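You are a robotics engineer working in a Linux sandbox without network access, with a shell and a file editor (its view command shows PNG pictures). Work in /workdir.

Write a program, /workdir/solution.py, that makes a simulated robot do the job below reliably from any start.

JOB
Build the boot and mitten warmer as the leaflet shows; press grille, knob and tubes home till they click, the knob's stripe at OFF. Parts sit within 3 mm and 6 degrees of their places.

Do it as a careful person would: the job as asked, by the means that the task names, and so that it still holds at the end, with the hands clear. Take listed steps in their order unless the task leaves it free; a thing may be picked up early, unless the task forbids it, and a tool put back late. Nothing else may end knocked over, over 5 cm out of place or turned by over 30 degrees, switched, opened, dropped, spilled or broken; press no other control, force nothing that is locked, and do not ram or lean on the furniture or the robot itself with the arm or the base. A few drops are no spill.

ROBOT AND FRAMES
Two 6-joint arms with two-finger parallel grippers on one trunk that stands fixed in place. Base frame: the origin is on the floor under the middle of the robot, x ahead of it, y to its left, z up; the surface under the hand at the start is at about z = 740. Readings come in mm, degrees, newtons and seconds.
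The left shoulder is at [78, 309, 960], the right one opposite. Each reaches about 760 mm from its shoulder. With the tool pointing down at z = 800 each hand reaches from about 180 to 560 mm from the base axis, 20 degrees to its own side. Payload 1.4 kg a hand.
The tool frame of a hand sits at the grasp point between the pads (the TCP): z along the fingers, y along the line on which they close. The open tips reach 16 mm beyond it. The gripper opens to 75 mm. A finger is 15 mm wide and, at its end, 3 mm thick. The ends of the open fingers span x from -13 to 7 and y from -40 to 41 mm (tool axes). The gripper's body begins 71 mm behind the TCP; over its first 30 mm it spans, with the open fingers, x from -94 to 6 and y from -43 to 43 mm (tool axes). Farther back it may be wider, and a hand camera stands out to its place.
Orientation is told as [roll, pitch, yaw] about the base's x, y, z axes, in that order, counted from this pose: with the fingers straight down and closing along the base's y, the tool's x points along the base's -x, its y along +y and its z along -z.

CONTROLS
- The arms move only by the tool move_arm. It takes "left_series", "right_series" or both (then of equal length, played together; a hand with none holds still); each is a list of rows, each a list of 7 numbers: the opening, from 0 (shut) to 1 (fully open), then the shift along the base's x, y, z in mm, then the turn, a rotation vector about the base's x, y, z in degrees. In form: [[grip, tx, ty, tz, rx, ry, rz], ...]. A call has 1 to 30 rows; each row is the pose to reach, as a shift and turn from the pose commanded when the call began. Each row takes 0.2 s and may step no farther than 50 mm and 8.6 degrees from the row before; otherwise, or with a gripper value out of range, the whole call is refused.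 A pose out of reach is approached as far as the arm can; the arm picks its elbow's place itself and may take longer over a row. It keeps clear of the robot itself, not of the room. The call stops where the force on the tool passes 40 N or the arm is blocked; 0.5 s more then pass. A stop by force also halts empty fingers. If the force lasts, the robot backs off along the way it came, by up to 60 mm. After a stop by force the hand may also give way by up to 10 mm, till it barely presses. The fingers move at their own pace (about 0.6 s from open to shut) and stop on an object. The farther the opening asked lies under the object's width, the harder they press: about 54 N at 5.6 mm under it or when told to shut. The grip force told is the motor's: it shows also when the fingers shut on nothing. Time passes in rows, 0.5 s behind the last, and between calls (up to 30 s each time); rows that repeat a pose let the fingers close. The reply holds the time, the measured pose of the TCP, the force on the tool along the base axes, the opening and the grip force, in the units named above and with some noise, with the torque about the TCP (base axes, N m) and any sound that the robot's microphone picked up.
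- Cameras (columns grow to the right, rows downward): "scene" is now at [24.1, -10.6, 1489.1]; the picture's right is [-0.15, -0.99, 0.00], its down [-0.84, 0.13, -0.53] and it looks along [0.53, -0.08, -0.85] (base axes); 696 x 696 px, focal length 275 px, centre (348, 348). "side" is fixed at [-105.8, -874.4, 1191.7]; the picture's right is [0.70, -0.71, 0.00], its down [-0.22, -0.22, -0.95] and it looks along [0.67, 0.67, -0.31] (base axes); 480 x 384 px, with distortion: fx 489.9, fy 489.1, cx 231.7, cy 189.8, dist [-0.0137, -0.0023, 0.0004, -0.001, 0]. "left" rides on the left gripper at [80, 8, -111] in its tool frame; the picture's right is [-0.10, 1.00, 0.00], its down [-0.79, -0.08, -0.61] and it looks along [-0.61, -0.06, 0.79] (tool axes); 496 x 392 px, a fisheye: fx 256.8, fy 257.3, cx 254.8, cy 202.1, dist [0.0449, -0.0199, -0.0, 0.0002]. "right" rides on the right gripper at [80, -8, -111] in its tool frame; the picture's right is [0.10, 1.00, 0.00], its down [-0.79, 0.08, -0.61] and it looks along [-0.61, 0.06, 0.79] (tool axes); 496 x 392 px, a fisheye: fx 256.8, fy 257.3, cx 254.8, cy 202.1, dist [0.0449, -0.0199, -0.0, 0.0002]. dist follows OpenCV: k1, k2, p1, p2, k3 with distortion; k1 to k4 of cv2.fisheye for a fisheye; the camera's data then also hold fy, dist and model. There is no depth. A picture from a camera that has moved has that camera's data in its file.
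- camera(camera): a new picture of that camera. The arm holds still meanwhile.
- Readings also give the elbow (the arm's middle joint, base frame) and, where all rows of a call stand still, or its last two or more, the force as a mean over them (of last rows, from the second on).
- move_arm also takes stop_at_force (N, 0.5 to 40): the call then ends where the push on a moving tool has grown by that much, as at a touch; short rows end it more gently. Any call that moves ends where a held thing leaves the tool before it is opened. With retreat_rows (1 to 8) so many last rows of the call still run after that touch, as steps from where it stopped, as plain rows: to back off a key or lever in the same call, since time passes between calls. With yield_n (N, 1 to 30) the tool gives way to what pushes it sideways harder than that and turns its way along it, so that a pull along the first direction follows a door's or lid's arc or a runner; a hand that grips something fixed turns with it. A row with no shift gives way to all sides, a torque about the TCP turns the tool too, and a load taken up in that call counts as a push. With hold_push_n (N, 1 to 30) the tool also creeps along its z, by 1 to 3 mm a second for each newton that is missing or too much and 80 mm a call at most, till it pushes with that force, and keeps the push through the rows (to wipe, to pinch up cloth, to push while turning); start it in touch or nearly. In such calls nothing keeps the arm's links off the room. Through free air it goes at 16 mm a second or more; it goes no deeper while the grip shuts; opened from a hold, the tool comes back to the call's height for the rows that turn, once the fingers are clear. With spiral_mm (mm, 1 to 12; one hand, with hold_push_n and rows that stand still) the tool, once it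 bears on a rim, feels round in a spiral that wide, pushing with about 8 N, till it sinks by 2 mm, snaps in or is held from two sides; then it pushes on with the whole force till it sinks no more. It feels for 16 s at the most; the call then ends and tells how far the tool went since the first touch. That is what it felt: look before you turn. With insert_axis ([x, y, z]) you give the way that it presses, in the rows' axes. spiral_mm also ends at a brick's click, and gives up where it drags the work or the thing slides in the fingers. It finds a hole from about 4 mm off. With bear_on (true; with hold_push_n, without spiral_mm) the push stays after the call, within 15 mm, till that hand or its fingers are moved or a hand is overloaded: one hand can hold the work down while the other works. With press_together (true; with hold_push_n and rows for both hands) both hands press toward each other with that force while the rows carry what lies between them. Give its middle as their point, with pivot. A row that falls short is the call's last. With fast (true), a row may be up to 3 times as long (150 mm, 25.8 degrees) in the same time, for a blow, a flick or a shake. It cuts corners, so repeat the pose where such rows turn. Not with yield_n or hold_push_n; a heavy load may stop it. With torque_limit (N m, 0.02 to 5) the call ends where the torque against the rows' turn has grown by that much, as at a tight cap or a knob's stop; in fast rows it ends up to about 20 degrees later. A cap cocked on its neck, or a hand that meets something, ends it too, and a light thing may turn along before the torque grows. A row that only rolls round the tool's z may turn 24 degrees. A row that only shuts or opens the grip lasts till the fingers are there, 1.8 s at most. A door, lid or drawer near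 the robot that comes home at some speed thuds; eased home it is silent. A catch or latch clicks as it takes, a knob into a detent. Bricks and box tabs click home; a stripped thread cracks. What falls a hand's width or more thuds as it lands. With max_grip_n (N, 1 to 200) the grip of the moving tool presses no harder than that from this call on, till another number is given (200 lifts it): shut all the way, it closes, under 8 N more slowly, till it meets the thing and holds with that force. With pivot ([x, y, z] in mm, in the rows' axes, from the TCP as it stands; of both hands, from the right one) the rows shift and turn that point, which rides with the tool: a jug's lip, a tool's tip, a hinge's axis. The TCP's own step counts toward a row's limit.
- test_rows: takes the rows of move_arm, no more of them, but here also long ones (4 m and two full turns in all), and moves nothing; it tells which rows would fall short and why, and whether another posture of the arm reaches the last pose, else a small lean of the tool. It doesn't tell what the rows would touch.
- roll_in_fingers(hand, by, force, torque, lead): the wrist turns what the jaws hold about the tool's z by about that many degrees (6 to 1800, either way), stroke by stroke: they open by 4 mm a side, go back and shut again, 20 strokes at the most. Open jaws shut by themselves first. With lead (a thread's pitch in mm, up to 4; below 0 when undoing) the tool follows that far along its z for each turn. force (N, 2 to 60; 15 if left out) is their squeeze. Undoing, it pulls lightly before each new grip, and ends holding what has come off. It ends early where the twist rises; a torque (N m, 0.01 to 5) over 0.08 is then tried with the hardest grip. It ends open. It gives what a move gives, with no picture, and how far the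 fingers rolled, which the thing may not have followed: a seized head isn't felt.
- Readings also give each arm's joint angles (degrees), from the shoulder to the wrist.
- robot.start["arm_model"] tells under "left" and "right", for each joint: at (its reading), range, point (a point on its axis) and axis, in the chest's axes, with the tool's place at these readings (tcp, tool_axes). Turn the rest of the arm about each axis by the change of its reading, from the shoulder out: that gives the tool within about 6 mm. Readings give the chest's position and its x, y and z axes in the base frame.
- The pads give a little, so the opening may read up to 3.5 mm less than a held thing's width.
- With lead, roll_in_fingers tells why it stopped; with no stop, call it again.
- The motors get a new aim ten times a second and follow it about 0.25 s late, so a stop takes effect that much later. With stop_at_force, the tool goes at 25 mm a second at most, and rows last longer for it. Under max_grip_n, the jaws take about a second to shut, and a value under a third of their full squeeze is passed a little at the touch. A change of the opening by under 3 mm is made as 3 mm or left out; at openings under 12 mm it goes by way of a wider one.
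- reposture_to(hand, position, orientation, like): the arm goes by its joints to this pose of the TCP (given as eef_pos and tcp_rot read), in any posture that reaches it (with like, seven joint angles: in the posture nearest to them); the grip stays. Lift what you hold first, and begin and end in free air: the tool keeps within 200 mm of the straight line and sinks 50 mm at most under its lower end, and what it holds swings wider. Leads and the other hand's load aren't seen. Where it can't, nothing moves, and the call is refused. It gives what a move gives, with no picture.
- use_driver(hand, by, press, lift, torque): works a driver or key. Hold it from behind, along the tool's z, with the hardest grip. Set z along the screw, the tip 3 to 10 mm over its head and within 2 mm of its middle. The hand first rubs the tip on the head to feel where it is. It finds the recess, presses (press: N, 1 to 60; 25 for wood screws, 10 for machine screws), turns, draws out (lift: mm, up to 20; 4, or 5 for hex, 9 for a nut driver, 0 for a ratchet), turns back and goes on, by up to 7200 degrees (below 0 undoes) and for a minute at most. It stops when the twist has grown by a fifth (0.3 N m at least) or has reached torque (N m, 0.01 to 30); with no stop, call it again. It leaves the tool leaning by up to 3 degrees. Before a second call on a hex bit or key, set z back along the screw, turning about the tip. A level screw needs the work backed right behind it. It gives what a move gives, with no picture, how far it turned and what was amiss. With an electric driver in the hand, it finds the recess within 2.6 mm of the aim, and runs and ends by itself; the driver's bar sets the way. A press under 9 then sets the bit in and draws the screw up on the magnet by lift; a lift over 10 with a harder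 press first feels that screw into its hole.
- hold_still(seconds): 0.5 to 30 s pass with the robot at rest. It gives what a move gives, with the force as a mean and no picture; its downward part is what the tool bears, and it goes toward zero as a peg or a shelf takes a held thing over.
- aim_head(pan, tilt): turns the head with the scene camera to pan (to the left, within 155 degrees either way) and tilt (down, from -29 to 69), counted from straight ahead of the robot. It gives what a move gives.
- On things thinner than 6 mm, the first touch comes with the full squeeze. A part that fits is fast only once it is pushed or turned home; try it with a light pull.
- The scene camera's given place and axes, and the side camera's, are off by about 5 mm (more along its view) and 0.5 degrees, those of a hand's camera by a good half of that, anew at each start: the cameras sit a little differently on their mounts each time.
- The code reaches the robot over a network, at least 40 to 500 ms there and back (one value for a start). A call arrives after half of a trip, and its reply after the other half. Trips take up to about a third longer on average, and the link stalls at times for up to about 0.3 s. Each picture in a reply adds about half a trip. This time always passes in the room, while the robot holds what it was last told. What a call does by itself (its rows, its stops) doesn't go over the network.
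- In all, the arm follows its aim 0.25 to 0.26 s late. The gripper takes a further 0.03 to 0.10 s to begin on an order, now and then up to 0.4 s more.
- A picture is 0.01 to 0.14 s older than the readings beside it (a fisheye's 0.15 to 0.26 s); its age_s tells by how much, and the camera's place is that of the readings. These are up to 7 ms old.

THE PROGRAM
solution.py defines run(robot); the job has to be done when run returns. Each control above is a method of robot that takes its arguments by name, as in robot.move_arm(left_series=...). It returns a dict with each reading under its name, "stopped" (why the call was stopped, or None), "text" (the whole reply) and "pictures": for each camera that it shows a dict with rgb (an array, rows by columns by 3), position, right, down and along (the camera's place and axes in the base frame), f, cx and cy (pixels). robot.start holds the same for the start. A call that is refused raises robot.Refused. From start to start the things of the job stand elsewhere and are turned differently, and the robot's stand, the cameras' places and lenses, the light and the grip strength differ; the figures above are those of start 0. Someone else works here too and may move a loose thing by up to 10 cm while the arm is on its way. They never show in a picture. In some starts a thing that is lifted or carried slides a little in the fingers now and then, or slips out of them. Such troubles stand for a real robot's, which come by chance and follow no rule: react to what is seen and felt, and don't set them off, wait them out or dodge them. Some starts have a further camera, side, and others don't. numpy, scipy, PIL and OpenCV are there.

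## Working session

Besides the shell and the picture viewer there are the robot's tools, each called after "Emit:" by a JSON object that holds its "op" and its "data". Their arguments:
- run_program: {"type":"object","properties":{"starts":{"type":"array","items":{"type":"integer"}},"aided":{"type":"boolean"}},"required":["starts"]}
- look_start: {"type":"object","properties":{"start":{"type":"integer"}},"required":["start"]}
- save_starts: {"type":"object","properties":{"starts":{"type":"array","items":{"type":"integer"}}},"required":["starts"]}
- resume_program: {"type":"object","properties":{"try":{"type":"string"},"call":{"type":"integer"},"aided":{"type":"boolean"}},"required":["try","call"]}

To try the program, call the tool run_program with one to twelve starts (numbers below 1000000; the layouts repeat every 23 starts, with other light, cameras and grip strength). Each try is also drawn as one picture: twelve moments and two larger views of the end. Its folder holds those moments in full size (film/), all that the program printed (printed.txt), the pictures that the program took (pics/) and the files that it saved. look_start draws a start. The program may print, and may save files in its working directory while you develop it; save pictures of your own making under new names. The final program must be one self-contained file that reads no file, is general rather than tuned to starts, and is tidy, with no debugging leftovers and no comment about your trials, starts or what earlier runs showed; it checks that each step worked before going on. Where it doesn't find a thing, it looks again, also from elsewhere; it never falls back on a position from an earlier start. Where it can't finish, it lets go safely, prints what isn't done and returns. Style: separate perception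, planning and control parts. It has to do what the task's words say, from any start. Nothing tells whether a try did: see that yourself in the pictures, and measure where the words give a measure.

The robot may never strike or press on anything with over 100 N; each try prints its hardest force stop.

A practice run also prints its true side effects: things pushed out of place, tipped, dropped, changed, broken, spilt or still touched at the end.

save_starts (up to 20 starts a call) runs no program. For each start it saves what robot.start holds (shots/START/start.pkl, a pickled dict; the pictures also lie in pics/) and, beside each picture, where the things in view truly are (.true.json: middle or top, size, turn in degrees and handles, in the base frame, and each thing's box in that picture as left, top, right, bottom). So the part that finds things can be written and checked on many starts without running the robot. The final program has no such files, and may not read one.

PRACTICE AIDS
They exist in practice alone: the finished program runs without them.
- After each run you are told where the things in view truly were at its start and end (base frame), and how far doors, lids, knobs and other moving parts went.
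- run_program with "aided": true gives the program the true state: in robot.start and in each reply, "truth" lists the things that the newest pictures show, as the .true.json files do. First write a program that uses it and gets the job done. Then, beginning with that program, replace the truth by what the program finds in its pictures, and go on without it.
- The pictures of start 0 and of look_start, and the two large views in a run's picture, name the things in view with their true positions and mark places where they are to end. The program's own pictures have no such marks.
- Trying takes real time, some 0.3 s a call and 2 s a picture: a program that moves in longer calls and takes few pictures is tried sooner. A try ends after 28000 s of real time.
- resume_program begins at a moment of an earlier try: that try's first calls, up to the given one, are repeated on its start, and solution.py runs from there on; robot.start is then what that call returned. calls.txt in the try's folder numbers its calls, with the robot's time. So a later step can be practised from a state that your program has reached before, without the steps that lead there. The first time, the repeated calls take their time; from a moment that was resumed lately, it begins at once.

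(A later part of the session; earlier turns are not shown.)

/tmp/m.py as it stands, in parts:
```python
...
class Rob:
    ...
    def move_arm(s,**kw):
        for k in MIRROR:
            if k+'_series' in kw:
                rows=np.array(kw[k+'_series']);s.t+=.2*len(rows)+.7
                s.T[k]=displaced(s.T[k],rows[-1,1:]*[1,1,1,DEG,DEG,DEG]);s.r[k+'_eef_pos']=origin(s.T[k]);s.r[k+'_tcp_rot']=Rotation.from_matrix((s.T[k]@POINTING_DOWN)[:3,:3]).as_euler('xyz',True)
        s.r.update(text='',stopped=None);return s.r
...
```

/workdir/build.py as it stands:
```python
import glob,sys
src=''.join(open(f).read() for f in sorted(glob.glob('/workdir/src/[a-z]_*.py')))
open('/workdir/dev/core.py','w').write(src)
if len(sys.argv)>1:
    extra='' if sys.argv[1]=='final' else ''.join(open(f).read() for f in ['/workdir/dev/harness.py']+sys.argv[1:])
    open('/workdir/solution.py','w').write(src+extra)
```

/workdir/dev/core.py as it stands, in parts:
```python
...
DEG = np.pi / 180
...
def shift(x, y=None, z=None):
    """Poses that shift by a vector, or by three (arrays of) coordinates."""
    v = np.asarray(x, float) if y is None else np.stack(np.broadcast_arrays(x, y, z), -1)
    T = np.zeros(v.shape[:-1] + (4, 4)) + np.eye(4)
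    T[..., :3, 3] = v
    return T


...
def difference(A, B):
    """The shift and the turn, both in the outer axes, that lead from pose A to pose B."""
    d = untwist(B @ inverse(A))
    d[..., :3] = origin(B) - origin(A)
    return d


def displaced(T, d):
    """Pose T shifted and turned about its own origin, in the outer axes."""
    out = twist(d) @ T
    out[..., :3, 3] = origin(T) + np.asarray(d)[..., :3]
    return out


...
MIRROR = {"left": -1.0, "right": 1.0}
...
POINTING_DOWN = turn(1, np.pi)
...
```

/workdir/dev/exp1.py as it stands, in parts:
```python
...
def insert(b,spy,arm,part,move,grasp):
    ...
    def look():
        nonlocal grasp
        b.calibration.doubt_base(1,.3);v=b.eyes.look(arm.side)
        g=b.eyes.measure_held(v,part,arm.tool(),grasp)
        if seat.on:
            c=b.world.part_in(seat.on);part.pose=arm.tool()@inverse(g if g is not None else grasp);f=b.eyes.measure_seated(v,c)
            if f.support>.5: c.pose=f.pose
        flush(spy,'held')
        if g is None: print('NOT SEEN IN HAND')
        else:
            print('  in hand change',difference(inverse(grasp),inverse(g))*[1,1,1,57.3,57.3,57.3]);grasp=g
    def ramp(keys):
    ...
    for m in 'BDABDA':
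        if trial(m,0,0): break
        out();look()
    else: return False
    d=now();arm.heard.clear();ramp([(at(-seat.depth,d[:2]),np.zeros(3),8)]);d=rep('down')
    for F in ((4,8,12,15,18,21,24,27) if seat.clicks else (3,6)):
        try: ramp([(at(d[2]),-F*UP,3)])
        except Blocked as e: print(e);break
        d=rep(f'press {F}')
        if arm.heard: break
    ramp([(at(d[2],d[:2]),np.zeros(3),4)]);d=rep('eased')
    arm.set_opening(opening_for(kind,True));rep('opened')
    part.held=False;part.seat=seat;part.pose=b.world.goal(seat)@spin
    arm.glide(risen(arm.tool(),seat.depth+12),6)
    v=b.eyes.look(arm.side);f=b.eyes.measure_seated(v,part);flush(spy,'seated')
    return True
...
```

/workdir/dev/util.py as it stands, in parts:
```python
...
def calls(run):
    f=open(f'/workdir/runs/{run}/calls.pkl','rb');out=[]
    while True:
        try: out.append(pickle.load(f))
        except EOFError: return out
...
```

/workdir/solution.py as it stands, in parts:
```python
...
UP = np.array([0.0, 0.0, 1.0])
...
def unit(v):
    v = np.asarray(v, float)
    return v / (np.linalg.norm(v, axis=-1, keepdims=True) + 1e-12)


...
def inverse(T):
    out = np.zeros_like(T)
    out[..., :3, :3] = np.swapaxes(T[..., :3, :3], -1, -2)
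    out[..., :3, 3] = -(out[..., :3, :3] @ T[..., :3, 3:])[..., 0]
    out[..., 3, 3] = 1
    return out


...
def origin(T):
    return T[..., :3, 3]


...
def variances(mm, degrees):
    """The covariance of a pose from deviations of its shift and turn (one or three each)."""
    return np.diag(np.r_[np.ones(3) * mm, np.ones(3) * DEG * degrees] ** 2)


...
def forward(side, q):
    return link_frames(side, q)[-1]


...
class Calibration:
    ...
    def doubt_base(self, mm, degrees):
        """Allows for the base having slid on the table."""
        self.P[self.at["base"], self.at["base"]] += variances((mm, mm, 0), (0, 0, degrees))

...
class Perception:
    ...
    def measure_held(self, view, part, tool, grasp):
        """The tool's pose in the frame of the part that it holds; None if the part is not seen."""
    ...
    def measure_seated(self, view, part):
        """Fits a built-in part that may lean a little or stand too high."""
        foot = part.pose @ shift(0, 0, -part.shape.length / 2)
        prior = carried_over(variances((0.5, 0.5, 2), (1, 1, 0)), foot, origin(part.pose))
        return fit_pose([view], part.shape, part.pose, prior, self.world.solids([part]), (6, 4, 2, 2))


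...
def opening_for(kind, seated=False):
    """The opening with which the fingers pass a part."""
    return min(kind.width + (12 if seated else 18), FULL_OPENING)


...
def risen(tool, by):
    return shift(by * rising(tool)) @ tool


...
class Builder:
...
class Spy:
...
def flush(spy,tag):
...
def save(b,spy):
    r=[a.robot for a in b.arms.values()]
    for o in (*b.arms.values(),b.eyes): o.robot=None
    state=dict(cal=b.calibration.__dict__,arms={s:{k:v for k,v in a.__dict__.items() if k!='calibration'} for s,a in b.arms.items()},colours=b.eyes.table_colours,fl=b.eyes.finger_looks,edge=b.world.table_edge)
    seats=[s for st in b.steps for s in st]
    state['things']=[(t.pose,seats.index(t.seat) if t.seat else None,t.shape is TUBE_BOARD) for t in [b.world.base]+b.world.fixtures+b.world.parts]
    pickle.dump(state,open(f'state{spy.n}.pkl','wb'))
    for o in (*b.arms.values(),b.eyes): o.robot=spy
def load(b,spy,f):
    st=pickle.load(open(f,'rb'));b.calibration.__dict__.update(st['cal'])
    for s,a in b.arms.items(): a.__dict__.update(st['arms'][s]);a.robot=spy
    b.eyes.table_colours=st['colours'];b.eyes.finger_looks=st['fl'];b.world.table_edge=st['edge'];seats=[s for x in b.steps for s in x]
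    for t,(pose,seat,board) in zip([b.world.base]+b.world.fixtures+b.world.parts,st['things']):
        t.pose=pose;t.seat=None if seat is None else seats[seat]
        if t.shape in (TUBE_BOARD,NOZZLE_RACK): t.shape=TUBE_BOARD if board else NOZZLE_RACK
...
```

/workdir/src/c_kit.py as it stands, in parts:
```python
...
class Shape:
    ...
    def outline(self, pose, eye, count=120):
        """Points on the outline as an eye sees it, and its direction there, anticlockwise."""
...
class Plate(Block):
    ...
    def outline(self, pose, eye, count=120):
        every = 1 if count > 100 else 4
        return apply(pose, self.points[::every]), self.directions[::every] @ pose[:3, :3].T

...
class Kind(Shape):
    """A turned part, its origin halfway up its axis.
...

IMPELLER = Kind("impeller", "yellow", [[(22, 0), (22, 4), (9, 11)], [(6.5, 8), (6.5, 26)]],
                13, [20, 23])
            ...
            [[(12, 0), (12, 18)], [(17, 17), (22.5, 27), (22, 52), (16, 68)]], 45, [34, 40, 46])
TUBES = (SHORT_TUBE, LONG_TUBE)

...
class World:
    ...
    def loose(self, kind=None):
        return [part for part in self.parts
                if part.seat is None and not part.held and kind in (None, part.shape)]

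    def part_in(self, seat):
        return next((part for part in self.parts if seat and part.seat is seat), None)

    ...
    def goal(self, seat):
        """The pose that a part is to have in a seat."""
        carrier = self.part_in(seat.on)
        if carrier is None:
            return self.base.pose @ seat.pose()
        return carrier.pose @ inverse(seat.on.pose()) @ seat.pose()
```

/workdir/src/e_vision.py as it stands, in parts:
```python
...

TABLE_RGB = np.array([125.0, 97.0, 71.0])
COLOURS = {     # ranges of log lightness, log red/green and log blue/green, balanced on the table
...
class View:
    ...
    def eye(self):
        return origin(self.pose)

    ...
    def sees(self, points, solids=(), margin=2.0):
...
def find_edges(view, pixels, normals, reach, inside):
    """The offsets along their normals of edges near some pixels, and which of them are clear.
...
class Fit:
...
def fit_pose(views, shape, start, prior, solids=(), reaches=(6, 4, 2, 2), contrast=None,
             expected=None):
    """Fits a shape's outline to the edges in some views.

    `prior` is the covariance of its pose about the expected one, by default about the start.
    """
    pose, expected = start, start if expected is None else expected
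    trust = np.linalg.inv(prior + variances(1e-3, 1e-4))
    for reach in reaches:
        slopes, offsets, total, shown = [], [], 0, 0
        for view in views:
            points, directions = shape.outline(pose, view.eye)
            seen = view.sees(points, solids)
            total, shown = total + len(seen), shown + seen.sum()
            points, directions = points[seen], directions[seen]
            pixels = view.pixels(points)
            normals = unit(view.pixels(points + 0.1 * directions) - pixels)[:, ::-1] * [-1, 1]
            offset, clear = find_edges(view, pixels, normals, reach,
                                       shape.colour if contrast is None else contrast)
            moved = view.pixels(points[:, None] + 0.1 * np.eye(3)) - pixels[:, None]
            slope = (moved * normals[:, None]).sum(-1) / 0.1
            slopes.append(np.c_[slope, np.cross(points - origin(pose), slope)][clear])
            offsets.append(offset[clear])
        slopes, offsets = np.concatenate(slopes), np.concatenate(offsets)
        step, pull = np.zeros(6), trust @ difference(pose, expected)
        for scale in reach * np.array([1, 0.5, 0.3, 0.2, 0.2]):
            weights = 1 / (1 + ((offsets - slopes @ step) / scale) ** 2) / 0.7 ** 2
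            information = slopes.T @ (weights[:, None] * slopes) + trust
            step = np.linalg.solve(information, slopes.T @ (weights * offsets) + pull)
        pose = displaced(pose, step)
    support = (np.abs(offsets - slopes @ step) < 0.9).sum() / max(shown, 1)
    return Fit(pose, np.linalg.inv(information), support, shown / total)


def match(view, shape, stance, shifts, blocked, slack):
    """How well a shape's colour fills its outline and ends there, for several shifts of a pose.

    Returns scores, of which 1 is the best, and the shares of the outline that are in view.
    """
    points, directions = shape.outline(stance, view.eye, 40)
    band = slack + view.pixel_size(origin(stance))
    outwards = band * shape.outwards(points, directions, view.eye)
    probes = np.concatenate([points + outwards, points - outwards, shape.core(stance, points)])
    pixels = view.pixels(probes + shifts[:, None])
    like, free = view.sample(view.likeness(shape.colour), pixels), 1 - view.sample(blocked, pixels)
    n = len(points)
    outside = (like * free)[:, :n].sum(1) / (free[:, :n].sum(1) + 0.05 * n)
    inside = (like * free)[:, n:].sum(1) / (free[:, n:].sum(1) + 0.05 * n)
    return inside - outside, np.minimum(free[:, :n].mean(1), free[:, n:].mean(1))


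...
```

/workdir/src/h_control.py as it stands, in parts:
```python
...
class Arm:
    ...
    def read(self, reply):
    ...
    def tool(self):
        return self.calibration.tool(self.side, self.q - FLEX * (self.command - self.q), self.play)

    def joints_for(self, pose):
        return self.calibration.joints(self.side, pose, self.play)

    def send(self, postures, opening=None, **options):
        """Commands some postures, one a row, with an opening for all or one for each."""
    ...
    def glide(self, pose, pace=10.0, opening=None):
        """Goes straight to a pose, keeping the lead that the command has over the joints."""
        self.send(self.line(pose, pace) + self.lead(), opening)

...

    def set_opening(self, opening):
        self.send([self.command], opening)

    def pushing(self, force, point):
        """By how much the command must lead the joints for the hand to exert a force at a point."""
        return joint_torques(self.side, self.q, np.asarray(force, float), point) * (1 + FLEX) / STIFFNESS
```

```bash
cd /workdir && cat > /tmp/bl.py <<'E'
import sys;sys.path.insert(0,'/workdir/dev')
from util import *
np.set_printoptions(precision=1)
for run in ('011_start21','011_start4','010_start21'):
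    C=calls(run);cmd={};q={}
    def pose(r,s):
        T=shift(r[s+'_eef_pos']);T[:3,:3]=Rotation.from_euler('xyz',r[s+'_tcp_rot'],True).as_matrix();return T@POINTING_DOWN
    for s in MIRROR: cmd[s]=pose(C[0][2],s)
    ok={s:True for s in MIRROR}
    for n,(name,kw,r) in enumerate(C):
        if name!='move_arm': continue
        for s in MIRROR:
            if s+'_series' in kw:
                row=np.array(kw[s+'_series'][-1]);cmd[s]=displaced(cmd[s],np.r_[row[1:4],row[4:]*DEG])
                d=difference(pose(r,s),cmd[s])
                if r['stopped'] or r.get('heard') or np.linalg.norm(d[:3])>45:
                    print(run,n,s,len(kw[s+'_series']),'lead',d[:3],round(np.linalg.norm(d[:3])),'mm',round(np.linalg.norm(d[3:])/DEG,1),'deg F',np.array(r[s+'_force']),r.get('heard'),(r['stopped'] or '')[:150])
                if r['stopped']: cmd[s]=pose(r,s)
E
python /tmp/bl.py | cut -c1-260
```

```text
011_start21 166 left 3 lead [-27.5   5.7 -45.2] 53 mm 7.1 deg F [-0.5 -0.8 17.6] None 
011_start21 167 left 3 lead [-32.3   7.1 -51.2] 61 mm 8.2 deg F [-6.   1.9 19.2] snap 
011_start21 242 right 3 lead [-25.8  -9.7 -40.5] 49 mm 6.9 deg F [ 0.9 -1.5 15.3] None 
011_start21 243 right 3 lead [-32.4 -13.5 -48.3] 60 mm 8.8 deg F [-5.1 -3.3 17.2] None 
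011_start21 244 right 3 lead [-39.1 -17.8 -55.1] 70 mm 10.4 deg F [-2.5 -2.3 20.3] None 
011_start21 245 right 3 lead [-44.  -21.7 -61.1] 78 mm 11.9 deg F [-0.6 -1.9 24.7] None 
011_start21 246 right 3 lead [-53.3 -24.  -67.1] 89 mm 13.9 deg F [ 0.7 -0.3  0.2] None stopped in row 3 (right hand): the force on the tool passed its limit at 40 N (the readings are from after the stop); the commanded pose is now the me
011_start21 418 left 3 lead [-11.6   9.7 -48.7] 51 mm 8.4 deg F [ 5.2 -0.7  7. ] None 
011_start21 419 left 3 lead [-18.3  15.9 -72.3] 76 mm 12.8 deg F [-0.6  0.  13.2] None 
011_start21 420 left 3 lead [-23.6  21.3 -89. ] 95 mm 16.1 deg F [ 1.  -0.1 15.2] None 
011_start21 421 left 3 lead [ -30.    26.6 -105.6] 113 mm 19.6 deg F [-8.2 -2.2 19.6] None 
011_start21 422 left 3 lead [ -36.8   33.  -121.6] 131 mm 22.9 deg F [-8.8 -3.2 24.3] None 
011_start21 423 left 3 lead [ -43.1   39.7 -135.8] 148 mm 26.2 deg F [ 2.1 -2.3 24.3] None 
011_start21 424 left 3 lead [ -51.6   48.8 -166.5] 181 mm 33.0 deg F [3.9 0.5 0.5] None stopped in row 3 (left hand): the arm was blocked; the commanded pose is now the measured one
011_start21 449 left 3 lead [-25.2   3.1 -46. ] 53 mm 7.4 deg F [ 2.  -5.  10.6] None 
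011_start21 450 left 3 lead [-36.5   8.  -66.9] 77 mm 11.8 deg F [ 0.8 -3.4 15.9] None 
011_start21 451 left 3 lead [-46.2  12.2 -82.6] 95 mm 14.8 deg F [-1.1 -0.3 18.4] None 
011_start21 452 left 3 lead [-56.1  16.2 -97. ] 113 mm 17.6 deg F [-5.4  6.6 20.5] None 
011_start21 453 left 3 lead [ -66.2   19.1 -110.5] 130 mm 20.2 deg F [-2.3  0.3 25.1] None 
011_start21 454 left 3 lead [ -75.8   22.3 -122.8] 146 mm 23.1 deg F [ 0.6 -3.5 28.4] None 
011_start21 455 left 3 lead [ -89.6   30.5 -148.1] 176 mm 29.8 deg F [-6.9  5.9 -1.2] snap stopped in row 3 (left hand): the arm was blocked; the commanded pose is now the measured one
011_start21 460 left 30 lead [ 1.5 -7.1 11.6] 14 mm 4.2 deg F [4.2 2.4 2.2] pop 
011_start21 633 left 3 lead [ -9.1  16.8 -60.5] 63 mm 10.7 deg F [-1.7  1.4 16. ] None 
011_start21 634 left 3 lead [-14.5  22.  -74.6] 79 mm 13.4 deg F [-4.1  1.5 19.4] None 
011_start21 635 left 3 lead [-19.5  28.4 -88.2] 95 mm 16.2 deg F [-2.3  1.4 22.3] None 
011_start21 636 left 3 lead [ -24.7   34.4 -100.6] 109 mm 19.0 deg F [-1.1  1.2 25.5] None 
011_start21 637 left 3 lead [ -29.4   40.7 -110.4] 121 mm 21.6 deg F [ 0.9  2.3 28.9] None 
011_start21 638 left 3 lead [ -34.    47.3 -124.7] 138 mm 24.3 deg F [ 0.4  2.1 35. ] None 
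011_start21 690 right 3 lead [-13.9 -19.1 -61.4] 66 mm 13.5 deg F [ 3.3  0.  14.1] None 
011_start21 691 right 3 lead [-18.8 -26.1 -76.7] 83 mm 16.5 deg F [ 2.9  0.8 15.7] None 
011_start21 692 right 3 lead [-25.5 -31.6 -90.3] 99 mm 19.5 deg F [ 2.3  0.7 19. ] None 
011_start21 693 right 3 lead [ -30.7  -41.  -103.3] 115 mm 22.2 deg F [ 0.2  0.1 22.7] None 
011_start21 694 right 3 lead [ -37.1  -44.6 -115.9] 130 mm 25.0 deg F [-3.4  1.4 24.6] None 
011_start21 695 right 3 lead [ -42.1  -53.2 -128. ] 145 mm 27.9 deg F [ 1.2  0.5 28.1] None 
011_start21 775 right 9 lead [ -2.5   0.5 -48.7] 49 mm 6.3 deg F [-8.3 -5.3 12.4] None 
011_start21 779 right 21 lead [ -3.4   0.4 -53.9] 54 mm 6.8 deg F [-1.6 -0.8 16.5] None 
011_start21 783 right 21 lead [ -5.1  -1.3 -54. ] 54 mm 7.4 deg F [ 1.4  1.1 17.5] None 
011_start21 787 right 9 lead [ -4.6   0.4 -52.9] 53 mm 6.9 deg F [ 2.3  1.5 16.9] None 
011_start4 155 left 3 lead [-30.5  15.5 -39.9] 53 mm 8.6 deg F [-5.6  2.8  5. ] None 
011_start4 156 left 3 lead [-46.5  23.9 -59.1] 79 mm 13.0 deg F [ 3.9 -1.2 12. ] None 
011_start4 157 left 3 lead [-58.7  30.6 -71.7] 98 mm 16.0 deg F [ 8.  -4.5 14.5] None 
011_start4 158 left 3 lead [-70.8  36.6 -82.3] 115 mm 19.1 deg F [ 3.8 -1.1 16.9] snap 
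011_start4 232 right 3 lead [ -4.4 -17.8 -43.6] 47 mm 5.3 deg F [ 1.3  0.7 15.8] None 
011_start4 233 right 3 lead [ -6.3 -23.3 -52.1] 57 mm 6.6 deg F [ 0.2  0.9 18.7] None 
011_start4 234 right 3 lead [ -9.6 -27.8 -60.5] 67 mm 7.8 deg F [ 2.6  1.8 21.7] None 
011_start4 235 right 3 lead [-11.1 -33.4 -68.2] 77 mm 9.1 deg F [-1.7 -2.9 23.4] None 
011_start4 236 right 3 lead [-13.1 -37.3 -74.9] 85 mm 10.2 deg F [-0.5 -0.6 26.2] None 
011_start4 337 right 3 lead [-27.7 -21.5 -40.5] 54 mm 10.4 deg F [-1.  -0.2  6.2] None 
011_start4 410 left 3 lead [-12.7  25.  -61.5] 68 mm 11.1 deg F [-2.6 -0.1 10.6] None 
011_start4 411 left 3 lead [-16.2  32.3 -75.1] 83 mm 13.9 deg F [-6.8  2.2 16. ] None 
011_start4 412 left 3 lead [-18.7  41.7 -89.2] 100 mm 17.0 deg F [-5.3  1.5 18.4] None 
011_start4 413 left 3 lead [ -25.5   47.8 -102.3] 116 mm 19.9 deg F [ 0.8 -0.4 22. ] None 
011_start4 414 left 3 lead [ -28.9   56.8 -114.1] 131 mm 22.7 deg F [ 0.5 -1.1 23.8] None 
011_start4 415 left 3 lead [ -33.2   65.5 -127.2] 147 mm 25.5 deg F [ 4.3 -1.4 26.7] None 
011_start4 430 left 1 lead [-15.3   5.4 -42.5] 46 mm 4.3 deg F [ 1.7 -3.   7.8] None 
011_start4 431 left 1 lead [-16.3   7.1 -46.9] 50 mm 4.6 deg F [-0.9 -3.7 12. ] None 
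011_start4 432 left 1 lead [-11.1   9.2 -44.9] 47 mm 3.7 deg F [ 0.6 -4.3 10.3] None 
011_start4 441 left 3 lead [-26.1  19.7 -53.4] 63 mm 12.4 deg F [ 3.  -1.7  8.1] None 
011_start4 442 left 3 lead [-40.9  30.1 -77.6] 93 mm 17.7 deg F [-2.9  0.1 10.8] None 
011_start4 443 left 3 lead [ -55.    41.2 -101. ] 122 mm 23.0 deg F [ 0.8 -0.5 -2.1] snap stopped in row 3 (left hand): the arm was blocked; the commanded pose is now the measured one
011_start4 533 right 21 lead [-16.6 -10.7 -27.9] 34 mm 6.8 deg F [0.3 0.  5.3] pop 
011_start4 537 right 21 lead [-29.7 -18.9 -34.7] 49 mm 11.0 deg F [-0.2 -0.9  7. ] None 
011_start4 541 right 9 lead [-29.8 -20.1 -41.5] 55 mm 11.7 deg F [-1.1 -1.2  9.1] None 
011_start4 545 right 21 lead [-31.2 -20.1 -45.3] 59 mm 12.2 deg F [-0.7 -0.6 10.7] None 
011_start4 548 right 7 lead [-28.7 -16.4 -30.6] 45 mm 10.3 deg F [ 2.2 -0.7  6.4] None 
011_start4 549 right 21 lead [-33.7 -20.2 -46.5] 61 mm 12.7 deg F [-1.4 -0.2  9.2] None 
011_start4 552 right 6 lead [-29.2 -19.  -35.7] 50 mm 11.1 deg F [-2.4 -1.4  7.3] None 
011_start4 553 right 9 lead [-34.9 -22.  -46.7] 62 mm 13.2 deg F [-1.4 -0.8 10.2] None 
010_start21 97 left 3 lead [-24.3   3.9 -40.2] 47 mm 6.3 deg F [-0.2 -1.3 15.4] None 
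010_start21 98 left 3 lead [-30.4   5.1 -48.5] 58 mm 7.7 deg F [-3.2  0.2 17.6] snap 
010_start21 99 left 3 lead [-38.    6.4 -61.1] 72 mm 9.5 deg F [-0.4 -0.2 23.5] None 
010_start21 100 left 3 lead [-44.5   5.9 -70.8] 84 mm 11.0 deg F [ 2.7 -2.3 29.7] None 
010_start21 139 right 3 lead [-33.2 -20.4 -43.2] 58 mm 9.6 deg F [-4.1 -2.4 13.4] None 
010_start21 140 right 3 lead [-41.6 -27.3 -53.3] 73 mm 12.0 deg F [-1.3 -0.4 20.3] None 
010_start21 141 right 3 lead [-51.9 -35.1 -63.9] 89 mm 14.6 deg F [-3.2 -1.8 23.8] None 
010_start21 142 right 3 lead [-59.7 -41.9 -69.8] 101 mm 16.6 deg F [-0.3 -1.5 27.6] None 
010_start21 219 right 3 lead [-20.8  -9.5 -40.2] 46 mm 6.7 deg F [3.2 3.4 9.5] None 
010_start21 256 left 3 lead [-10.8  11.3 -52.9] 55 mm 9.9 deg F [-1.4  0.5  9.9] None 
010_start21 257 left 3 lead [-14.6  17.6 -70.4] 74 mm 12.9 deg F [ 5.9  1.2 11.8] None 
010_start21 258 left 3 lead [-21.9  24.  -91.1] 97 mm 17.3 deg F [ 2.6  2.4 18.5] None 
010_start21 259 left 3 lead [ -28.6   32.2 -112.9] 121 mm 21.5 deg F [ 0.6  0.  20.4] None 
010_start21 260 left 3 lead [ -39.5   43.2 -137.1] 149 mm 26.6 deg F [-4.6  1.1 25. ] None 
010_start21 261 left 3 lead [ -50.3   57.9 -173.3] 189 mm 35.0 deg F [ 0.9  0.8 -0.4] None stopped in row 3 (left hand): the arm was blocked; the commanded pose is now the measured one
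```

```bash
cd /workdir && python - <<'E'
import re
s=open('src/c_kit.py').read()
a=s.index('IMPELLER = Kind(');b=s.index('TUBES = (SHORT')
s=s[:a]+'''SPIGOT = [(11, 0), (12, 2), (12, 18)]
IMPELLER = Kind("impeller", "yellow", [[(21.8, 0), (21.8, 3), (18, 8)], [(6.8, 6), (6.8, 26)]],
                13, [20, 23])
GRILLE = Kind("grille", "teal", [[(22.5, 0), (24, 2), (24, 7)], [(27.7, 6.5), (27.7, 21)]],
              55, [13, 16, 18.5])
KNOB = Kind("knob", "red", [[(15.6, 0), (15.6, 17), (13.6, 19)]], 31, [11, 14, 16.5])
CARTRIDGE = Kind("cartridge", "dark", [[(11.6, 0), (12.85, 2), (12.85, 40)]], 25, [31, 34, 37])
SHORT_TUBE = Kind("short tube", "grey", [[(15.9, 0), (15.9, 90)]], 31.5, [45, 57, 69, 80])
LONG_TUBE = Kind("long tube", "dark", [[(15.8, 0), (15.8, 135)]], 31.5, [68, 84, 99, 113, 125])
MITTEN = Kind("mitten nozzle", "blue",
              [SPIGOT, [(17.2, 17.5), (17.4, 34), (14.2, 62), (12.5, 70), (9.4, 75), (4.5, 78)]],
              34, [28, 36, 44])
BOOT = Kind("boot nozzle", "orange",
            [SPIGOT, [(16, 17.5), (19.7, 22), (22.3, 28), (22.9, 44), (21.1, 56), (17.2, 64),
                      (10.5, 67), (2, 68.6)]], 45, [34, 40, 46])
'''+s[b:]
open('src/c_kit.py','w').write(s)
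s=open('src/e_vision.py').read()
old=s[s.index('    pose, expected = start, start if'):s.index('def match(')]
new='''    pose, expected = start, start if expected is None else expected
    trust = np.diag(np.full(7, EDGE_BIAS ** -2))
    trust[:6, :6] = np.linalg.inv(prior + variances(1e-3, 1e-4))
    for reach in reaches:
        slopes, offsets, total, shown = [], [], 0, 0
        for view in views:
            points, directions = shape.outline(pose, view.eye)
            seen = view.sees(points, solids)
            total, shown = total + len(seen), shown + seen.sum()
            points, directions = points[seen], directions[seen]
            pixels = view.pixels(points)
            normals = unit(view.pixels(points + 0.1 * directions) - pixels)[:, ::-1] * [-1, 1]
            offset, clear = find_edges(view, pixels, normals, reach,
                                       shape.colour if contrast is None else contrast)
            moved = view.pixels(points[:, None] + 0.1 * np.eye(3)) - pixels[:, None]
            slope = (moved * normals[:, None]).sum(-1) / 0.1
            turning = np.cross(points - origin(pose), slope)
            slopes.append(np.c_[slope, turning, np.ones(len(slope))][clear])
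            offsets.append(offset[clear])
        slopes, offsets = np.concatenate(slopes), np.concatenate(offsets)
        step, pull = np.zeros(7), trust[:, :6] @ difference(pose, expected)
        for scale in reach * np.array([1, 0.5, 0.3, 0.2, 0.2]):
            weights = 1 / (1 + ((offsets - slopes @ step) / scale) ** 2) / 0.7 ** 2
            information = slopes.T @ (weights[:, None] * slopes) + trust
            step = np.linalg.solve(information, slopes.T @ (weights * offsets) + pull)
        pose = displaced(pose, step[:6])
    support = (np.abs(offsets - slopes @ step) < 0.9).sum() / max(shown, 1)
    return Fit(pose, np.linalg.inv(information)[:6, :6], support, shown / total)


'''
s=s.replace(old,new).replace('TABLE_RGB = np','EDGE_BIAS = 0.4         # pixels by which blur may seem to grow or shrink a whole outline\nTABLE_RGB = np')
open('src/e_vision.py','w').write(s)
s=open('src/h_control.py').read()
s=s.replace('''    def set_opening(''','''    def resync(self):
        """Makes the robot's commanded pose, which a stop leaves unknown, the present one."""
        pose = forward(self.side, self.q)
        turns = Rotation.from_matrix((pose @ inverse(POINTING_DOWN))[:3, :3]).as_euler("xyz", True)
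        self.command = self.q
        self.read(self.robot.reposture_to(hand=self.side, position=origin(pose).tolist(),
                                          orientation=turns.tolist(),
                                          like=np.insert(self.q / DEG, 2, 0).tolist()))

    def set_opening(''')
open('src/h_control.py','w').write(s)
E
cat > dev/exp3.py <<'E'
O=np.zeros(3)
class Ins:
    def __init__(s,b,spy,arm,part,seat,grasp,spin=np.eye(4)):
        s.__dict__.update(b=b,spy=spy,arm=arm,part=part,seat=seat,grasp=grasp,spin=spin,foot=shift(0,0,-part.shape.length/2))
        u=unit(np.cross(s.at(0)[:3,1],UP));s.u=u*np.sign(u@s.at(0)[:3,0]);s.w=np.cross(UP,s.u)
    def G(s): return shift(0,0,s.seat.depth)@s.b.world.goal(s.seat)@s.spin@s.foot
    def at(s,h,xy=(0,0),rot=(0,0,0)): return displaced(s.G(),np.r_[xy,h,rot])@inverse(s.foot)@s.grasp
    def now(s): return difference(s.G(),s.arm.tool()@inverse(s.grasp)@s.foot)
    def pt(s): return origin(s.arm.tool()@inverse(s.grasp)@s.foot)
    def rep(s,tag):
        d=s.now();print(f'  {tag} n{s.spy.n} t{s.spy.clock:.0f} uwz {d[:3]@s.u:.1f} {d[:3]@s.w:.1f} {d[2]:.1f} rot',d[3:]/DEG,'F',s.arm.force,s.arm.heard);return d
    def xy(s,du,dw): return (du*s.u+dw*s.w)[:2]
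    def ramp(s,keys):
        arm=s.arm;q=[arm.command[None]]
        for T,F,n in keys: q.append(np.linspace(q[-1][-1],arm.joints_for(T)+arm.pushing(F,s.pt()),n+1)[1:])
        arm.send(np.concatenate(q[1:]))
    def out(s,h=10): d=s.now();s.ramp([(s.at(d[2],d[:2]),O,3),(s.at(h,d[:2]),O,4)])
    def look(s):
        b,arm,part=s.b,s.arm,s.part
        b.calibration.doubt_base(1,.3);v=b.eyes.look(arm.side)
        g=b.eyes.measure_held(v,part,arm.tool(),s.grasp)
        if s.seat.on:
            c=b.world.part_in(s.seat.on);part.pose=arm.tool()@inverse(g if g is not None else s.grasp);f=b.eyes.measure_seated(v,c)
            if f.support>.5: c.pose=f.pose
        flush(s.spy,'held')
        if g is None: print('NOT SEEN IN HAND')
        else: print('  in hand change',difference(inverse(s.grasp),inverse(g))*[1,1,1,57.3,57.3,57.3]);s.grasp=g
    def builtin(s,push=8,r=5):
        arm=s.arm;t=s.spy.clock
        rep=s.spy.move_arm(**{arm.side+'_series':[[0,0,0,0,0,0,0]]*3},hold_push_n=push,spiral_mm=r,insert_axis=[0,0,-1]);arm.read(rep);arm.heard+=[rep['heard']] if rep.get('heard') else []
        s.rep('spiral');arm.resync();s.rep('resynced')
    def tilt(s,du,dw,ang=6,back=3,down=3,fwd=3.5):
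        xy=s.xy(du,dw);e=s.u;rot=np.cross(UP,e)*ang*DEG;bk=xy-back*e[:2];at=s.at
        s.ramp([(at(8,bk,rot),O,4),(at(4,bk,rot),O,3)]);s.rep('before')
        s.ramp([(at(-1,bk,rot),O,4),(at(-1,bk,rot),-down*UP,3),(at(-2,xy,rot),-down*UP+fwd*e,6),(at(-3,xy),-(down+1)*UP+.8*fwd*e,5),(at(-3,xy),-(down+1)*UP,3)])
        return s.rep(f'tilt {du} {dw}')[2]<-4
def run(robot):
    spy=Spy(robot);b=Builder(spy);load(b,spy,'/workdir/runs/012_start21/state85.pkl')
    grasp,g,side=pickle.load(open('/workdir/runs/012_start21/grasp.pkl','rb'));arm=b.arms[side]
    seat=b.steps[2][0];part=b.world.loose(KNOB)[0];part.held=True
    I=Ins(b,spy,arm,part,seat,shift(0,0,-5)@grasp);I.look();I.look();print(I.grasp)
    rng=np.random.default_rng(0)
    for mode in ('plain','d1','d2','d3'):
        E=[]
        for k in range(7):
            xy=rng.uniform(-4,4,2);I.ramp([(I.at(22,rng.uniform(-4,4,2)),O,3)])
            q=arm.joints_for(I.at(12,xy));rows=list(np.linspace(arm.command,q,5)[1:])
            A=np.array([1,1,-1,1,1,1])*DEG
            if mode=='d1': rows+=[q+a*A for a in (1,-.85,.7,-.55,.4,-.3,.2,0)]
            if mode=='d2': rows+=[q+a*A for a in (.8,.8,-.65,-.65,.5,.5,-.35,-.35,.2,.2,0)]
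            if mode=='d3': rows+=[q+a*A for a in (.5,-.5,.5,-.5,.4,-.4,.3,-.3,0)]
            arm.send(rows);d=I.now();E.append(np.r_[(d[:2]-xy)@I.u[:2],(d[:2]-xy)@I.w[:2],d[2]-12,(arm.q-q)/DEG*10])
        print(mode,'mean',np.mean(E,0),'sd',np.std(E,0))
    for du,dw in ((3,2),(-3,-2),(0,4)):
        xy=I.xy(du,dw);I.ramp([(I.at(8,xy),O,3),(I.at(3,xy),O,3),(I.at(-1,xy),O,3),(I.at(-1,xy),-2*UP,3)]);I.rep(f'touch {du} {dw}')
        I.builtin()
        if arm.heard: break
        I.out()
    I.look()
    for dw in (2,-2,1,-1,0,0.5,-0.5,1.5,-1.5):
        if arm.heard: break
        xy=I.xy(-4,dw);I.ramp([(I.at(8,xy),O,3),(I.at(3,xy),O,3),(I.at(-1,xy),O,3),(I.at(-1,xy),-3*UP,3)]);z=I.rep(f'touch {dw}')[2]
        for f in (1,1.5,2,2.5,3,3.5):
            I.ramp([(I.at(-1,I.xy(0,dw)),-3*UP+f*I.u,3)]);d=I.rep(f'  slide {f}')
            if d[:3]@I.u>4: break
        if abs(dw)<.7 and d[2]<z-1.2: break
        I.out()
    d=I.now()
    for F in (4,7,10,13,16,19,22,25,28):
        if arm.heard: break
        I.ramp([(I.at(d[2],d[:2]),-F*UP,3)]);d=I.rep(f'press {F}')
    I.ramp([(I.at(d[2],d[:2]),O,4)]);I.rep('eased');I.look()
    arm.set_opening(opening_for(KNOB,True));part.held=False;part.seat=seat;part.pose=b.world.goal(seat)
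    arm.glide(risen(arm.tool(),30),6);v=b.eyes.look(side);b.eyes.measure_seated(v,part);flush(spy,'seated');save(b,spy)
E
python build.py dev/exp3.py && grep -c . solution.py
```

```text
1543
```

Emit:
{"op": "resume_program", "data": {"try": "012_start21", "call": 109}}

```text
start 21: the program ran to its end; ended at 522 s after 117 calls; force stops 0; side effects: none; picture: runs/013_start21/film.png
truly, at the start (base frame, mm): blower base middle [468.0, 27.0, 773.0], turned -89.0 degrees; fan impeller middle [366.0, 245.0, 753.0], turned 126.0 degrees; charcoal cartridge middle [408.0, -286.0, 760.0], turned 120.0 degrees; charcoal cartridge middle [368.0, -208.0, 760.0], turned 153.0 degrees; boot nozzle middle [511.0, -431.0, 774.0], turned 22.0 degrees; mitten nozzle middle [458.0, -214.0, 779.0], turned 103.0 degrees; mitten nozzle middle [633.0, -355.0, 779.0], turned 157.0 degrees; boot nozzle middle [411.0, -456.0, 774.0], turned -68.0 degrees; long air tube middle [385.0, 457.0, 756.0], turned -180.0 degrees; short air tube middle [498.0, 268.0, 762.0], turned 48.0 degrees; short air tube middle [627.0, 210.0, 762.0], turned -132.0 degrees; long air tube middle [709.0, 363.0, 756.0], turned -17.0 degrees; fan grille middle [366.0, 358.0, 750.0], turned 93.0 degrees; timer knob middle [578.0, -476.0, 749.0], turned 158.0 degrees; nozzle rack middle [550.0, -270.0, 749.0], turned -90.0 degrees; tube board middle [569.0, 341.0, 753.0], turned -93.0 degrees
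truly, at the end (base frame, mm): blower base middle [468.0, 27.0, 773.0], turned -89.0 degrees; fan impeller middle [366.0, 245.0, 753.0], turned 126.0 degrees; charcoal cartridge middle [408.0, -286.0, 760.0], turned 120.0 degrees; charcoal cartridge middle [368.0, -208.0, 760.0], turned 153.0 degrees; boot nozzle middle [511.0, -431.0, 774.0], turned 22.0 degrees; mitten nozzle middle [458.0, -214.0, 779.0], turned 103.0 degrees; mitten nozzle middle [633.0, -355.0, 779.0], turned 157.0 degrees; boot nozzle middle [411.0, -456.0, 774.0], turned -68.0 degrees; long air tube middle [385.0, 457.0, 756.0], turned -180.0 degrees; short air tube middle [498.0, 268.0, 762.0], turned 48.0 degrees; short air tube middle [627.0, 210.0, 762.0], turned -132.0 degrees; long air tube middle [709.0, 363.0, 756.0], turned -17.0 degrees; fan grille middle [366.0, 358.0, 750.0], turned 93.0 degrees; timer knob middle [435.0, -78.0, 805.0], turned -89.0 degrees; nozzle rack middle [550.0, -270.0, 749.0], turned -90.0 degrees; tube board middle [569.0, 341.0, 753.0], turned -93.0 degrees
. ] F [2.3 1.  0.8] []
    slide 1.5 n87 t478 uwz 1.6 0.1 -8.2 rot [ 0.3  0.5 -0.2] F [ 1.2 -0.2  0.1] []
    slide 2 n88 t479 uwz 1.6 -0.2 -8.6 rot [ 0.2  0.7 -0.2] F [ 3.2 -1.2  0.2] []
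    slide 2.5 n89 t481 uwz 1.9 -0.2 -8.8 rot [ 0.3  0.6 -0.2] F [ 4.5  1.3 -0.1] []
    slide 3 n90 t482 uwz 1.8 -0.1 -8.8 rot [ 0.4  0.4 -0.1] F [ 2.  -1.2 -0.7] []
    slide 3.5 n91 t483 uwz 1.8 -0.5 -8.6 rot [ 0.4  0.4 -0.2] F [6.4 0.9 1.4] []
  touch -1 n93 t489 uwz -2.6 -2.5 0.5 rot [-0.1 -0.1  0.2] F [-4.4 -2.5  2.4] []
    slide 1 n94 t490 uwz -2.0 -2.8 1.2 rot [ 0.3 -0.5  0.2] F [4.1 1.5 4.6] []
    slide 1.5 n95 t491 uwz 1.5 0.1 -1.0 rot [ 0.   0.4 -0.1] F [2.4 1.1 3. ] []
    slide 2 n96 t493 uwz 1.6 -0.1 -0.9 rot [0.1 0.4 0. ] F [4.6 0.4 2.6] []
    slide 2.5 n97 t494 uwz 1.8 0.4 -1.2 rot [-0.   0.5  0. ] F [-7.8 -4.6  2.5] []
    slide 3 n98 t495 uwz 1.8 -0.0 -0.9 rot [-0.   0.5  0. ] F [ 2.  -0.6  3. ] []
    slide 3.5 n99 t496 uwz 2.1 -0.3 -0.9 rot [ 0.2  0.5 -0.1] F [ 4.9 -0.4  3.4] []
  touch 0 n101 t502 uwz -2.4 -2.0 1.0 rot [ 0.2 -0.2 -0. ] F [2.5 1.3 3.6] []
    slide 1 n102 t503 uwz 1.4 0.2 -5.2 rot [ 0.4  0.3 -0.3] F [2.3 1.  1.3] []
    slide 1.5 n103 t504 uwz 1.2 0.2 -6.2 rot [ 0.1  0.3 -0.2] F [ 2.4 -0.1 -0.3] []
    slide 2 n104 t506 uwz 1.4 -0.1 -6.5 rot [-0.1  0.5 -0.1] F [ 2.1 -0.2  0.5] []
    slide 2.5 n105 t507 uwz 1.8 -0.4 -6.7 rot [ 0.1  0.6 -0. ] F [ 5.3  1.  -0.3] []
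    slide 3 n106 t508 uwz 1.8 -0.4 -8.9 rot [-0.   0.6 -0.3] F [ 2.6 -0.6  0.2] []
    slide 3.5 n107 t510 uwz 1.9 -0.3 -9.1 rot [-0.   0.6 -0.1] F [ 3.  -1.1 -1.7] []
  press 4 n108 t511 uwz 0.0 -0.9 -9.1 rot [-0.1 -0.2 -0.2] F [9.8 4.1 3.7] []
  press 7 n109 t512 uwz -0.0 -1.0 -9.8 rot [-0.2  0.  -0.2] F [-1.7 -0.3  6.6] []
  press 10 n110 t514 uwz 0.0 -0.7 -9.7 rot [-0.2  0.1  0. ] F [-3.7 -1.   9.1] []
  press 13 n111 t515 uwz -0.1 -1.1 -9.9 rot [-0.1 -0.   0.1] F [ 3.3  1.1 14.6] []
   TEXT 112 None ["right joints allow a turn about the tool's z of: [60.0, -180.0]", 'heard: snap']
  press 16 n112 t516 uwz -0.2 -1.1 -10.8 rot [-0.1  0.  -0. ] F [-0.1  1.  16. ] ['snap']
  eased n113 t518 uwz 1.5 0.0 -10.4 rot [ 0.   0.3 -0.2] F [-5.2 -2.  -1.3] ['snap']
   fit Plate sup 1.00 vis 0.58 moved [-1.1  0.3  0.1  0.1  0.1  0.1]
   fit knob sup 0.95 vis 0.54 moved [-0.   0.1  0.3 -0.3 -0.5 -0. ]
  in hand change [ 0.1  0.1 -0.3 -0.  -0.6 -0. ]
   fit Plate sup 1.00 vis 0.70 moved [ 0.2  0.3  0.1 -0.   0.1  0. ]
   fit knob sup 0.97 vis 1.00 moved [-0.   0.2 -0.3  0.1 -0.1  0. ]
```

```bash
cd /workdir && cut -c1-330 runs/013_start21/printed.txt | head -60
```

```text
   fit Plate sup 0.99 vis 0.72 moved [-0.  -0.   0.1  0.   0.   0. ]
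   fit knob sup 0.98 vis 0.54 moved [-0.5  0.5  2.3  0.5  0.9  0. ]
  in hand change [ 0.9  0.2 -2.2  0.2  1.  -3.4]
   fit Plate sup 0.99 vis 0.72 moved [-0. -0.  0.  0. -0.  0.]
   fit knob sup 0.98 vis 0.54 moved [-0.3  0.1  0.5  0.2  0.3 -0. ]
  in hand change [ 0.3 -0.  -0.5 -0.   0.4 -0.1]
[[-0.9  0.5 -0.1  1.2]
 [ 0.5  0.9  0.  -1. ]
 [ 0.1  0.  -1.   6. ]
 [ 0.   0.   0.   1. ]]
plain mean [ 1.3  1.2  0.6  0.1 -2.8  4.3 -0.3 -0.9  0.5] sd [1.5 1.1 2.4 1.4 3.1 1.9 1.3 0.6 1.3]
d1 mean [-0.8  1.7 -0.7 -0.8 -1.1  3.5 -2.2  1.1  0.2] sd [0.8 0.7 1.3 0.8 1.8 2.4 1.5 0.7 1.6]
d2 mean [ 0.3  0.8  0.2 -0.1 -3.1  4.8 -2.7  1.5  1.7] sd [0.8 1.1 0.5 1.2 2.  3.6 2.7 1.2 1.9]
d3 mean [ 0.   1.2 -0.4 -0.  -3.4  6.8 -4.8  0.8  0.7] sd [0.9 0.8 1.1 0.6 1.1 1.9 0.7 0.5 0.9]
  touch 3 2 n59 t382 uwz 2.9 2.0 0.9 rot [ 0.1 -0.3 -0.2] F [0.3 0.7 2.7] []
   TEXT 60 None ["right joints allow a turn about the tool's z of: [60.0, -180.0]", 'the right tool went since the first touch: [-0.4, 1.2, -0.2]']
  spiral n60 t399 uwz 5.1 -0.5 -1.0 rot [ 1.9 -1.6 -0.4] F [-3.5 -3.6 10.2] []
  resynced n61 t400 uwz 6.0 -0.2 1.1 rot [ 1.9 -1.4 -0.5] F [-3.4 -2.2 -0.4] []
  touch -3 -2 n63 t405 uwz 0.2 -1.8 -0.7 rot [-0.2  0.4  0. ] F [-2.5 -1.4  1.7] []
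   TEXT 64 None ["right joints allow a turn about the tool's z of: [60.0, -180.0]", 'the right tool went since the first touch: [-0.4, -0.6, -0.7]']
  spiral n64 t423 uwz 1.6 -1.8 -12.1 rot [ 3.  -0.8  0.4] F [ 2.2 -0.1 11.4] []
  resynced n65 t424 uwz 1.8 -2.0 -8.7 rot [ 3.3 -0.4  0.2] F [-6.5 -3.5  0.7] []
  touch 0 4 n67 t430 uwz 2.7 2.0 0.6 rot [0.3 0.1 0.2] F [0.2 0.3 2.9] []
   TEXT 68 None ["right joints allow a turn about the tool's z of: [60.0, -180.0]", 'the right tool went since the first touch: [-0.3, -0.2, -0.3]']
  spiral n68 t447 uwz 4.4 0.6 -0.8 rot [ 3.3 -1.8  0.4] F [ 1.7  0.6 10.5] []
  resynced n69 t448 uwz 5.1 -0.3 0.9 rot [ 3.5 -1.6  0.2] F [-2.8 -1.2 -0.7] []
   fit Plate sup 1.00 vis 0.66 moved [-0.5  1.  -0.  -0.   0.1 -0. ]
   fit knob sup 0.96 vis 0.56 moved [-0.2 -0.2 -0.2 -0.2 -0.5 -0. ]
  in hand change [ 0.1 -0.3  0.2 -0.  -0.5  0.1]
  touch 2 n72 t453 uwz -2.9 1.0 0.6 rot [ 0.  -0.3  0.3] F [5.1 3.4 4.4] []
    slide 1 n73 t455 uwz -1.6 0.8 1.3 rot [ 0.3 -0.6  0.2] F [11.3  3.7  3.5] []
    slide 1.5 n74 t456 uwz 0.8 2.9 0.9 rot [0.2 0.1 0.1] F [ 0.7 -0.5  4.4] []
    slide 2 n75 t457 uwz 4.5 3.2 0.6 rot [ 0.5  0.8 -0.1] F [-4.6 -4.6  4.1] []
  touch -2 n77 t462 uwz -3.6 -3.2 0.7 rot [ 0.3 -0.3 -0. ] F [-3.4 -2.1  2.9] []
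    slide 1 n78 t464 uwz -1.4 -3.2 1.0 rot [ 0.4 -0.2 -0.2] F [-0.6 -1.6  3. ] []
    slide 1.5 n79 t465 uwz -0.0 -2.7 1.1 rot [ 0.3  0.1 -0.1] F [-1.6 -1.3  3. ] []
    slide 2 n80 t466 uwz 1.9 -1.9 -0.1 rot [ 0.3  0.3 -0. ] F [-2.5 -2.5  2.8] []
    slide 2.5 n81 t468 uwz 2.2 -1.3 0.1 rot [0.2 0.4 0. ] F [ 1.1 -1.4  2.2] []
    slide 3 n82 t469 uwz 2.4 -1.4 -0.1 rot [0.3 0.4 0. ] F [-0.5 -2.1  2.1] []
    slide 3.5 n83 t470 uwz 2.3 -1.3 0.1 rot [ 0.2  0.4 -0. ] F [ 1.9 -2.1  2.2] []
  touch 1 n85 t476 uwz -0.8 -0.2 -1.1 rot [0.2 0.1 0.2] F [1.9 1.  3. ] []
    slide 1 n86 t477 uwz 1.0 0.4 -8.4 rot [0.3 0.4 0. ] F [2.3 1.  0.8] []
    slide 1.5 n87 t478 uwz 1.6 0.1 -8.2 rot [ 0.3  0.5 -0.2] F [ 1.2 -0.2  0.1] []
    slide 2 n88 t479 uwz 1.6 -0.2 -8.6 rot [ 0.2  0.7 -0.2] F [ 3.2 -1.2  0.2] []
    slide 2.5 n89 t481 uwz 1.9 -0.2 -8.8 rot [ 0.3  0.6 -0.2] F [ 4.5  1.3 -0.1] []
    slide 3 n90 t482 uwz 1.8 -0.1 -8.8 rot [ 0.4  0.4 -0.1] F [ 2.  -1.2 -0.7] []
    slide 3.5 n91 t483 uwz 1.8 -0.5 -8.6 rot [ 0.4  0.4 -0.2] F [6.4 0.9 1.4] []
  touch -1 n93 t489 uwz -2.6 -2.5 0.5 rot [-0.1 -0.1  0.2] F [-4.4 -2.5  2.4] []
    slide 1 n94 t490 uwz -2.0 -2.8 1.2 rot [ 0.3 -0.5  0.2] F [4.1 1.5 4.6] []
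    slide 1.5 n95 t491 uwz 1.5 0.1 -1.0 rot [ 0.   0.4 -0.1] F [2.4 1.1 3. ] []
    slide 2 n96 t493 uwz 1.6 -0.1 -0.9 rot [0.1 0.4 0. ] F [4.6 0.4 2.6] []
    slide 2.5 n97 t494 uwz 1.8 0.4 -1.2 rot [-0.   0.5  0. ] F [-7.8 -4.6  2.5] []
    slide 3 n98 t495 uwz 1.8 -0.0 -0.9 rot [-0.   0.5  0. ] F [ 2.  -0.6  3. ] []
    slide 3.5 n99 t496 uwz 2.1 -0.3 -0.9 rot [ 0.2  0.5 -0.1] F [ 4.9 -0.4  3.4] []
  touch 0 n101 t502 uwz -2.4 -2.0 1.0 rot [ 0.2 -0.2 -0. ] F [2.5 1.3 3.6] []
    slide 1 n102 t503 uwz 1.4 0.2 -5.2 rot [ 0.4  0.3 -0.3] F [2.3 1.  1.3] []
    slide 1.5 n103 t504 uwz 1.2 0.2 -6.2 rot [ 0.1  0.3 -0.2] F [ 2.4 -0.1 -0.3] []
    slide 2 n104 t506 uwz 1.4 -0.1 -6.5 rot [-0.1  0.5 -0.1] F [ 2.1 -0.2  0.5] []
    slide 2.5 n105 t507 uwz 1.8 -0.4 -6.7 rot [ 0.1  0.6 -0. ] F [ 5.3  1.  -0.3] []
    slide 3 n106 t508 uwz 1.8 -0.4 -8.9 rot [-0.   0.6 -0.3] F [ 2.6 -0.6  0.2] []
```

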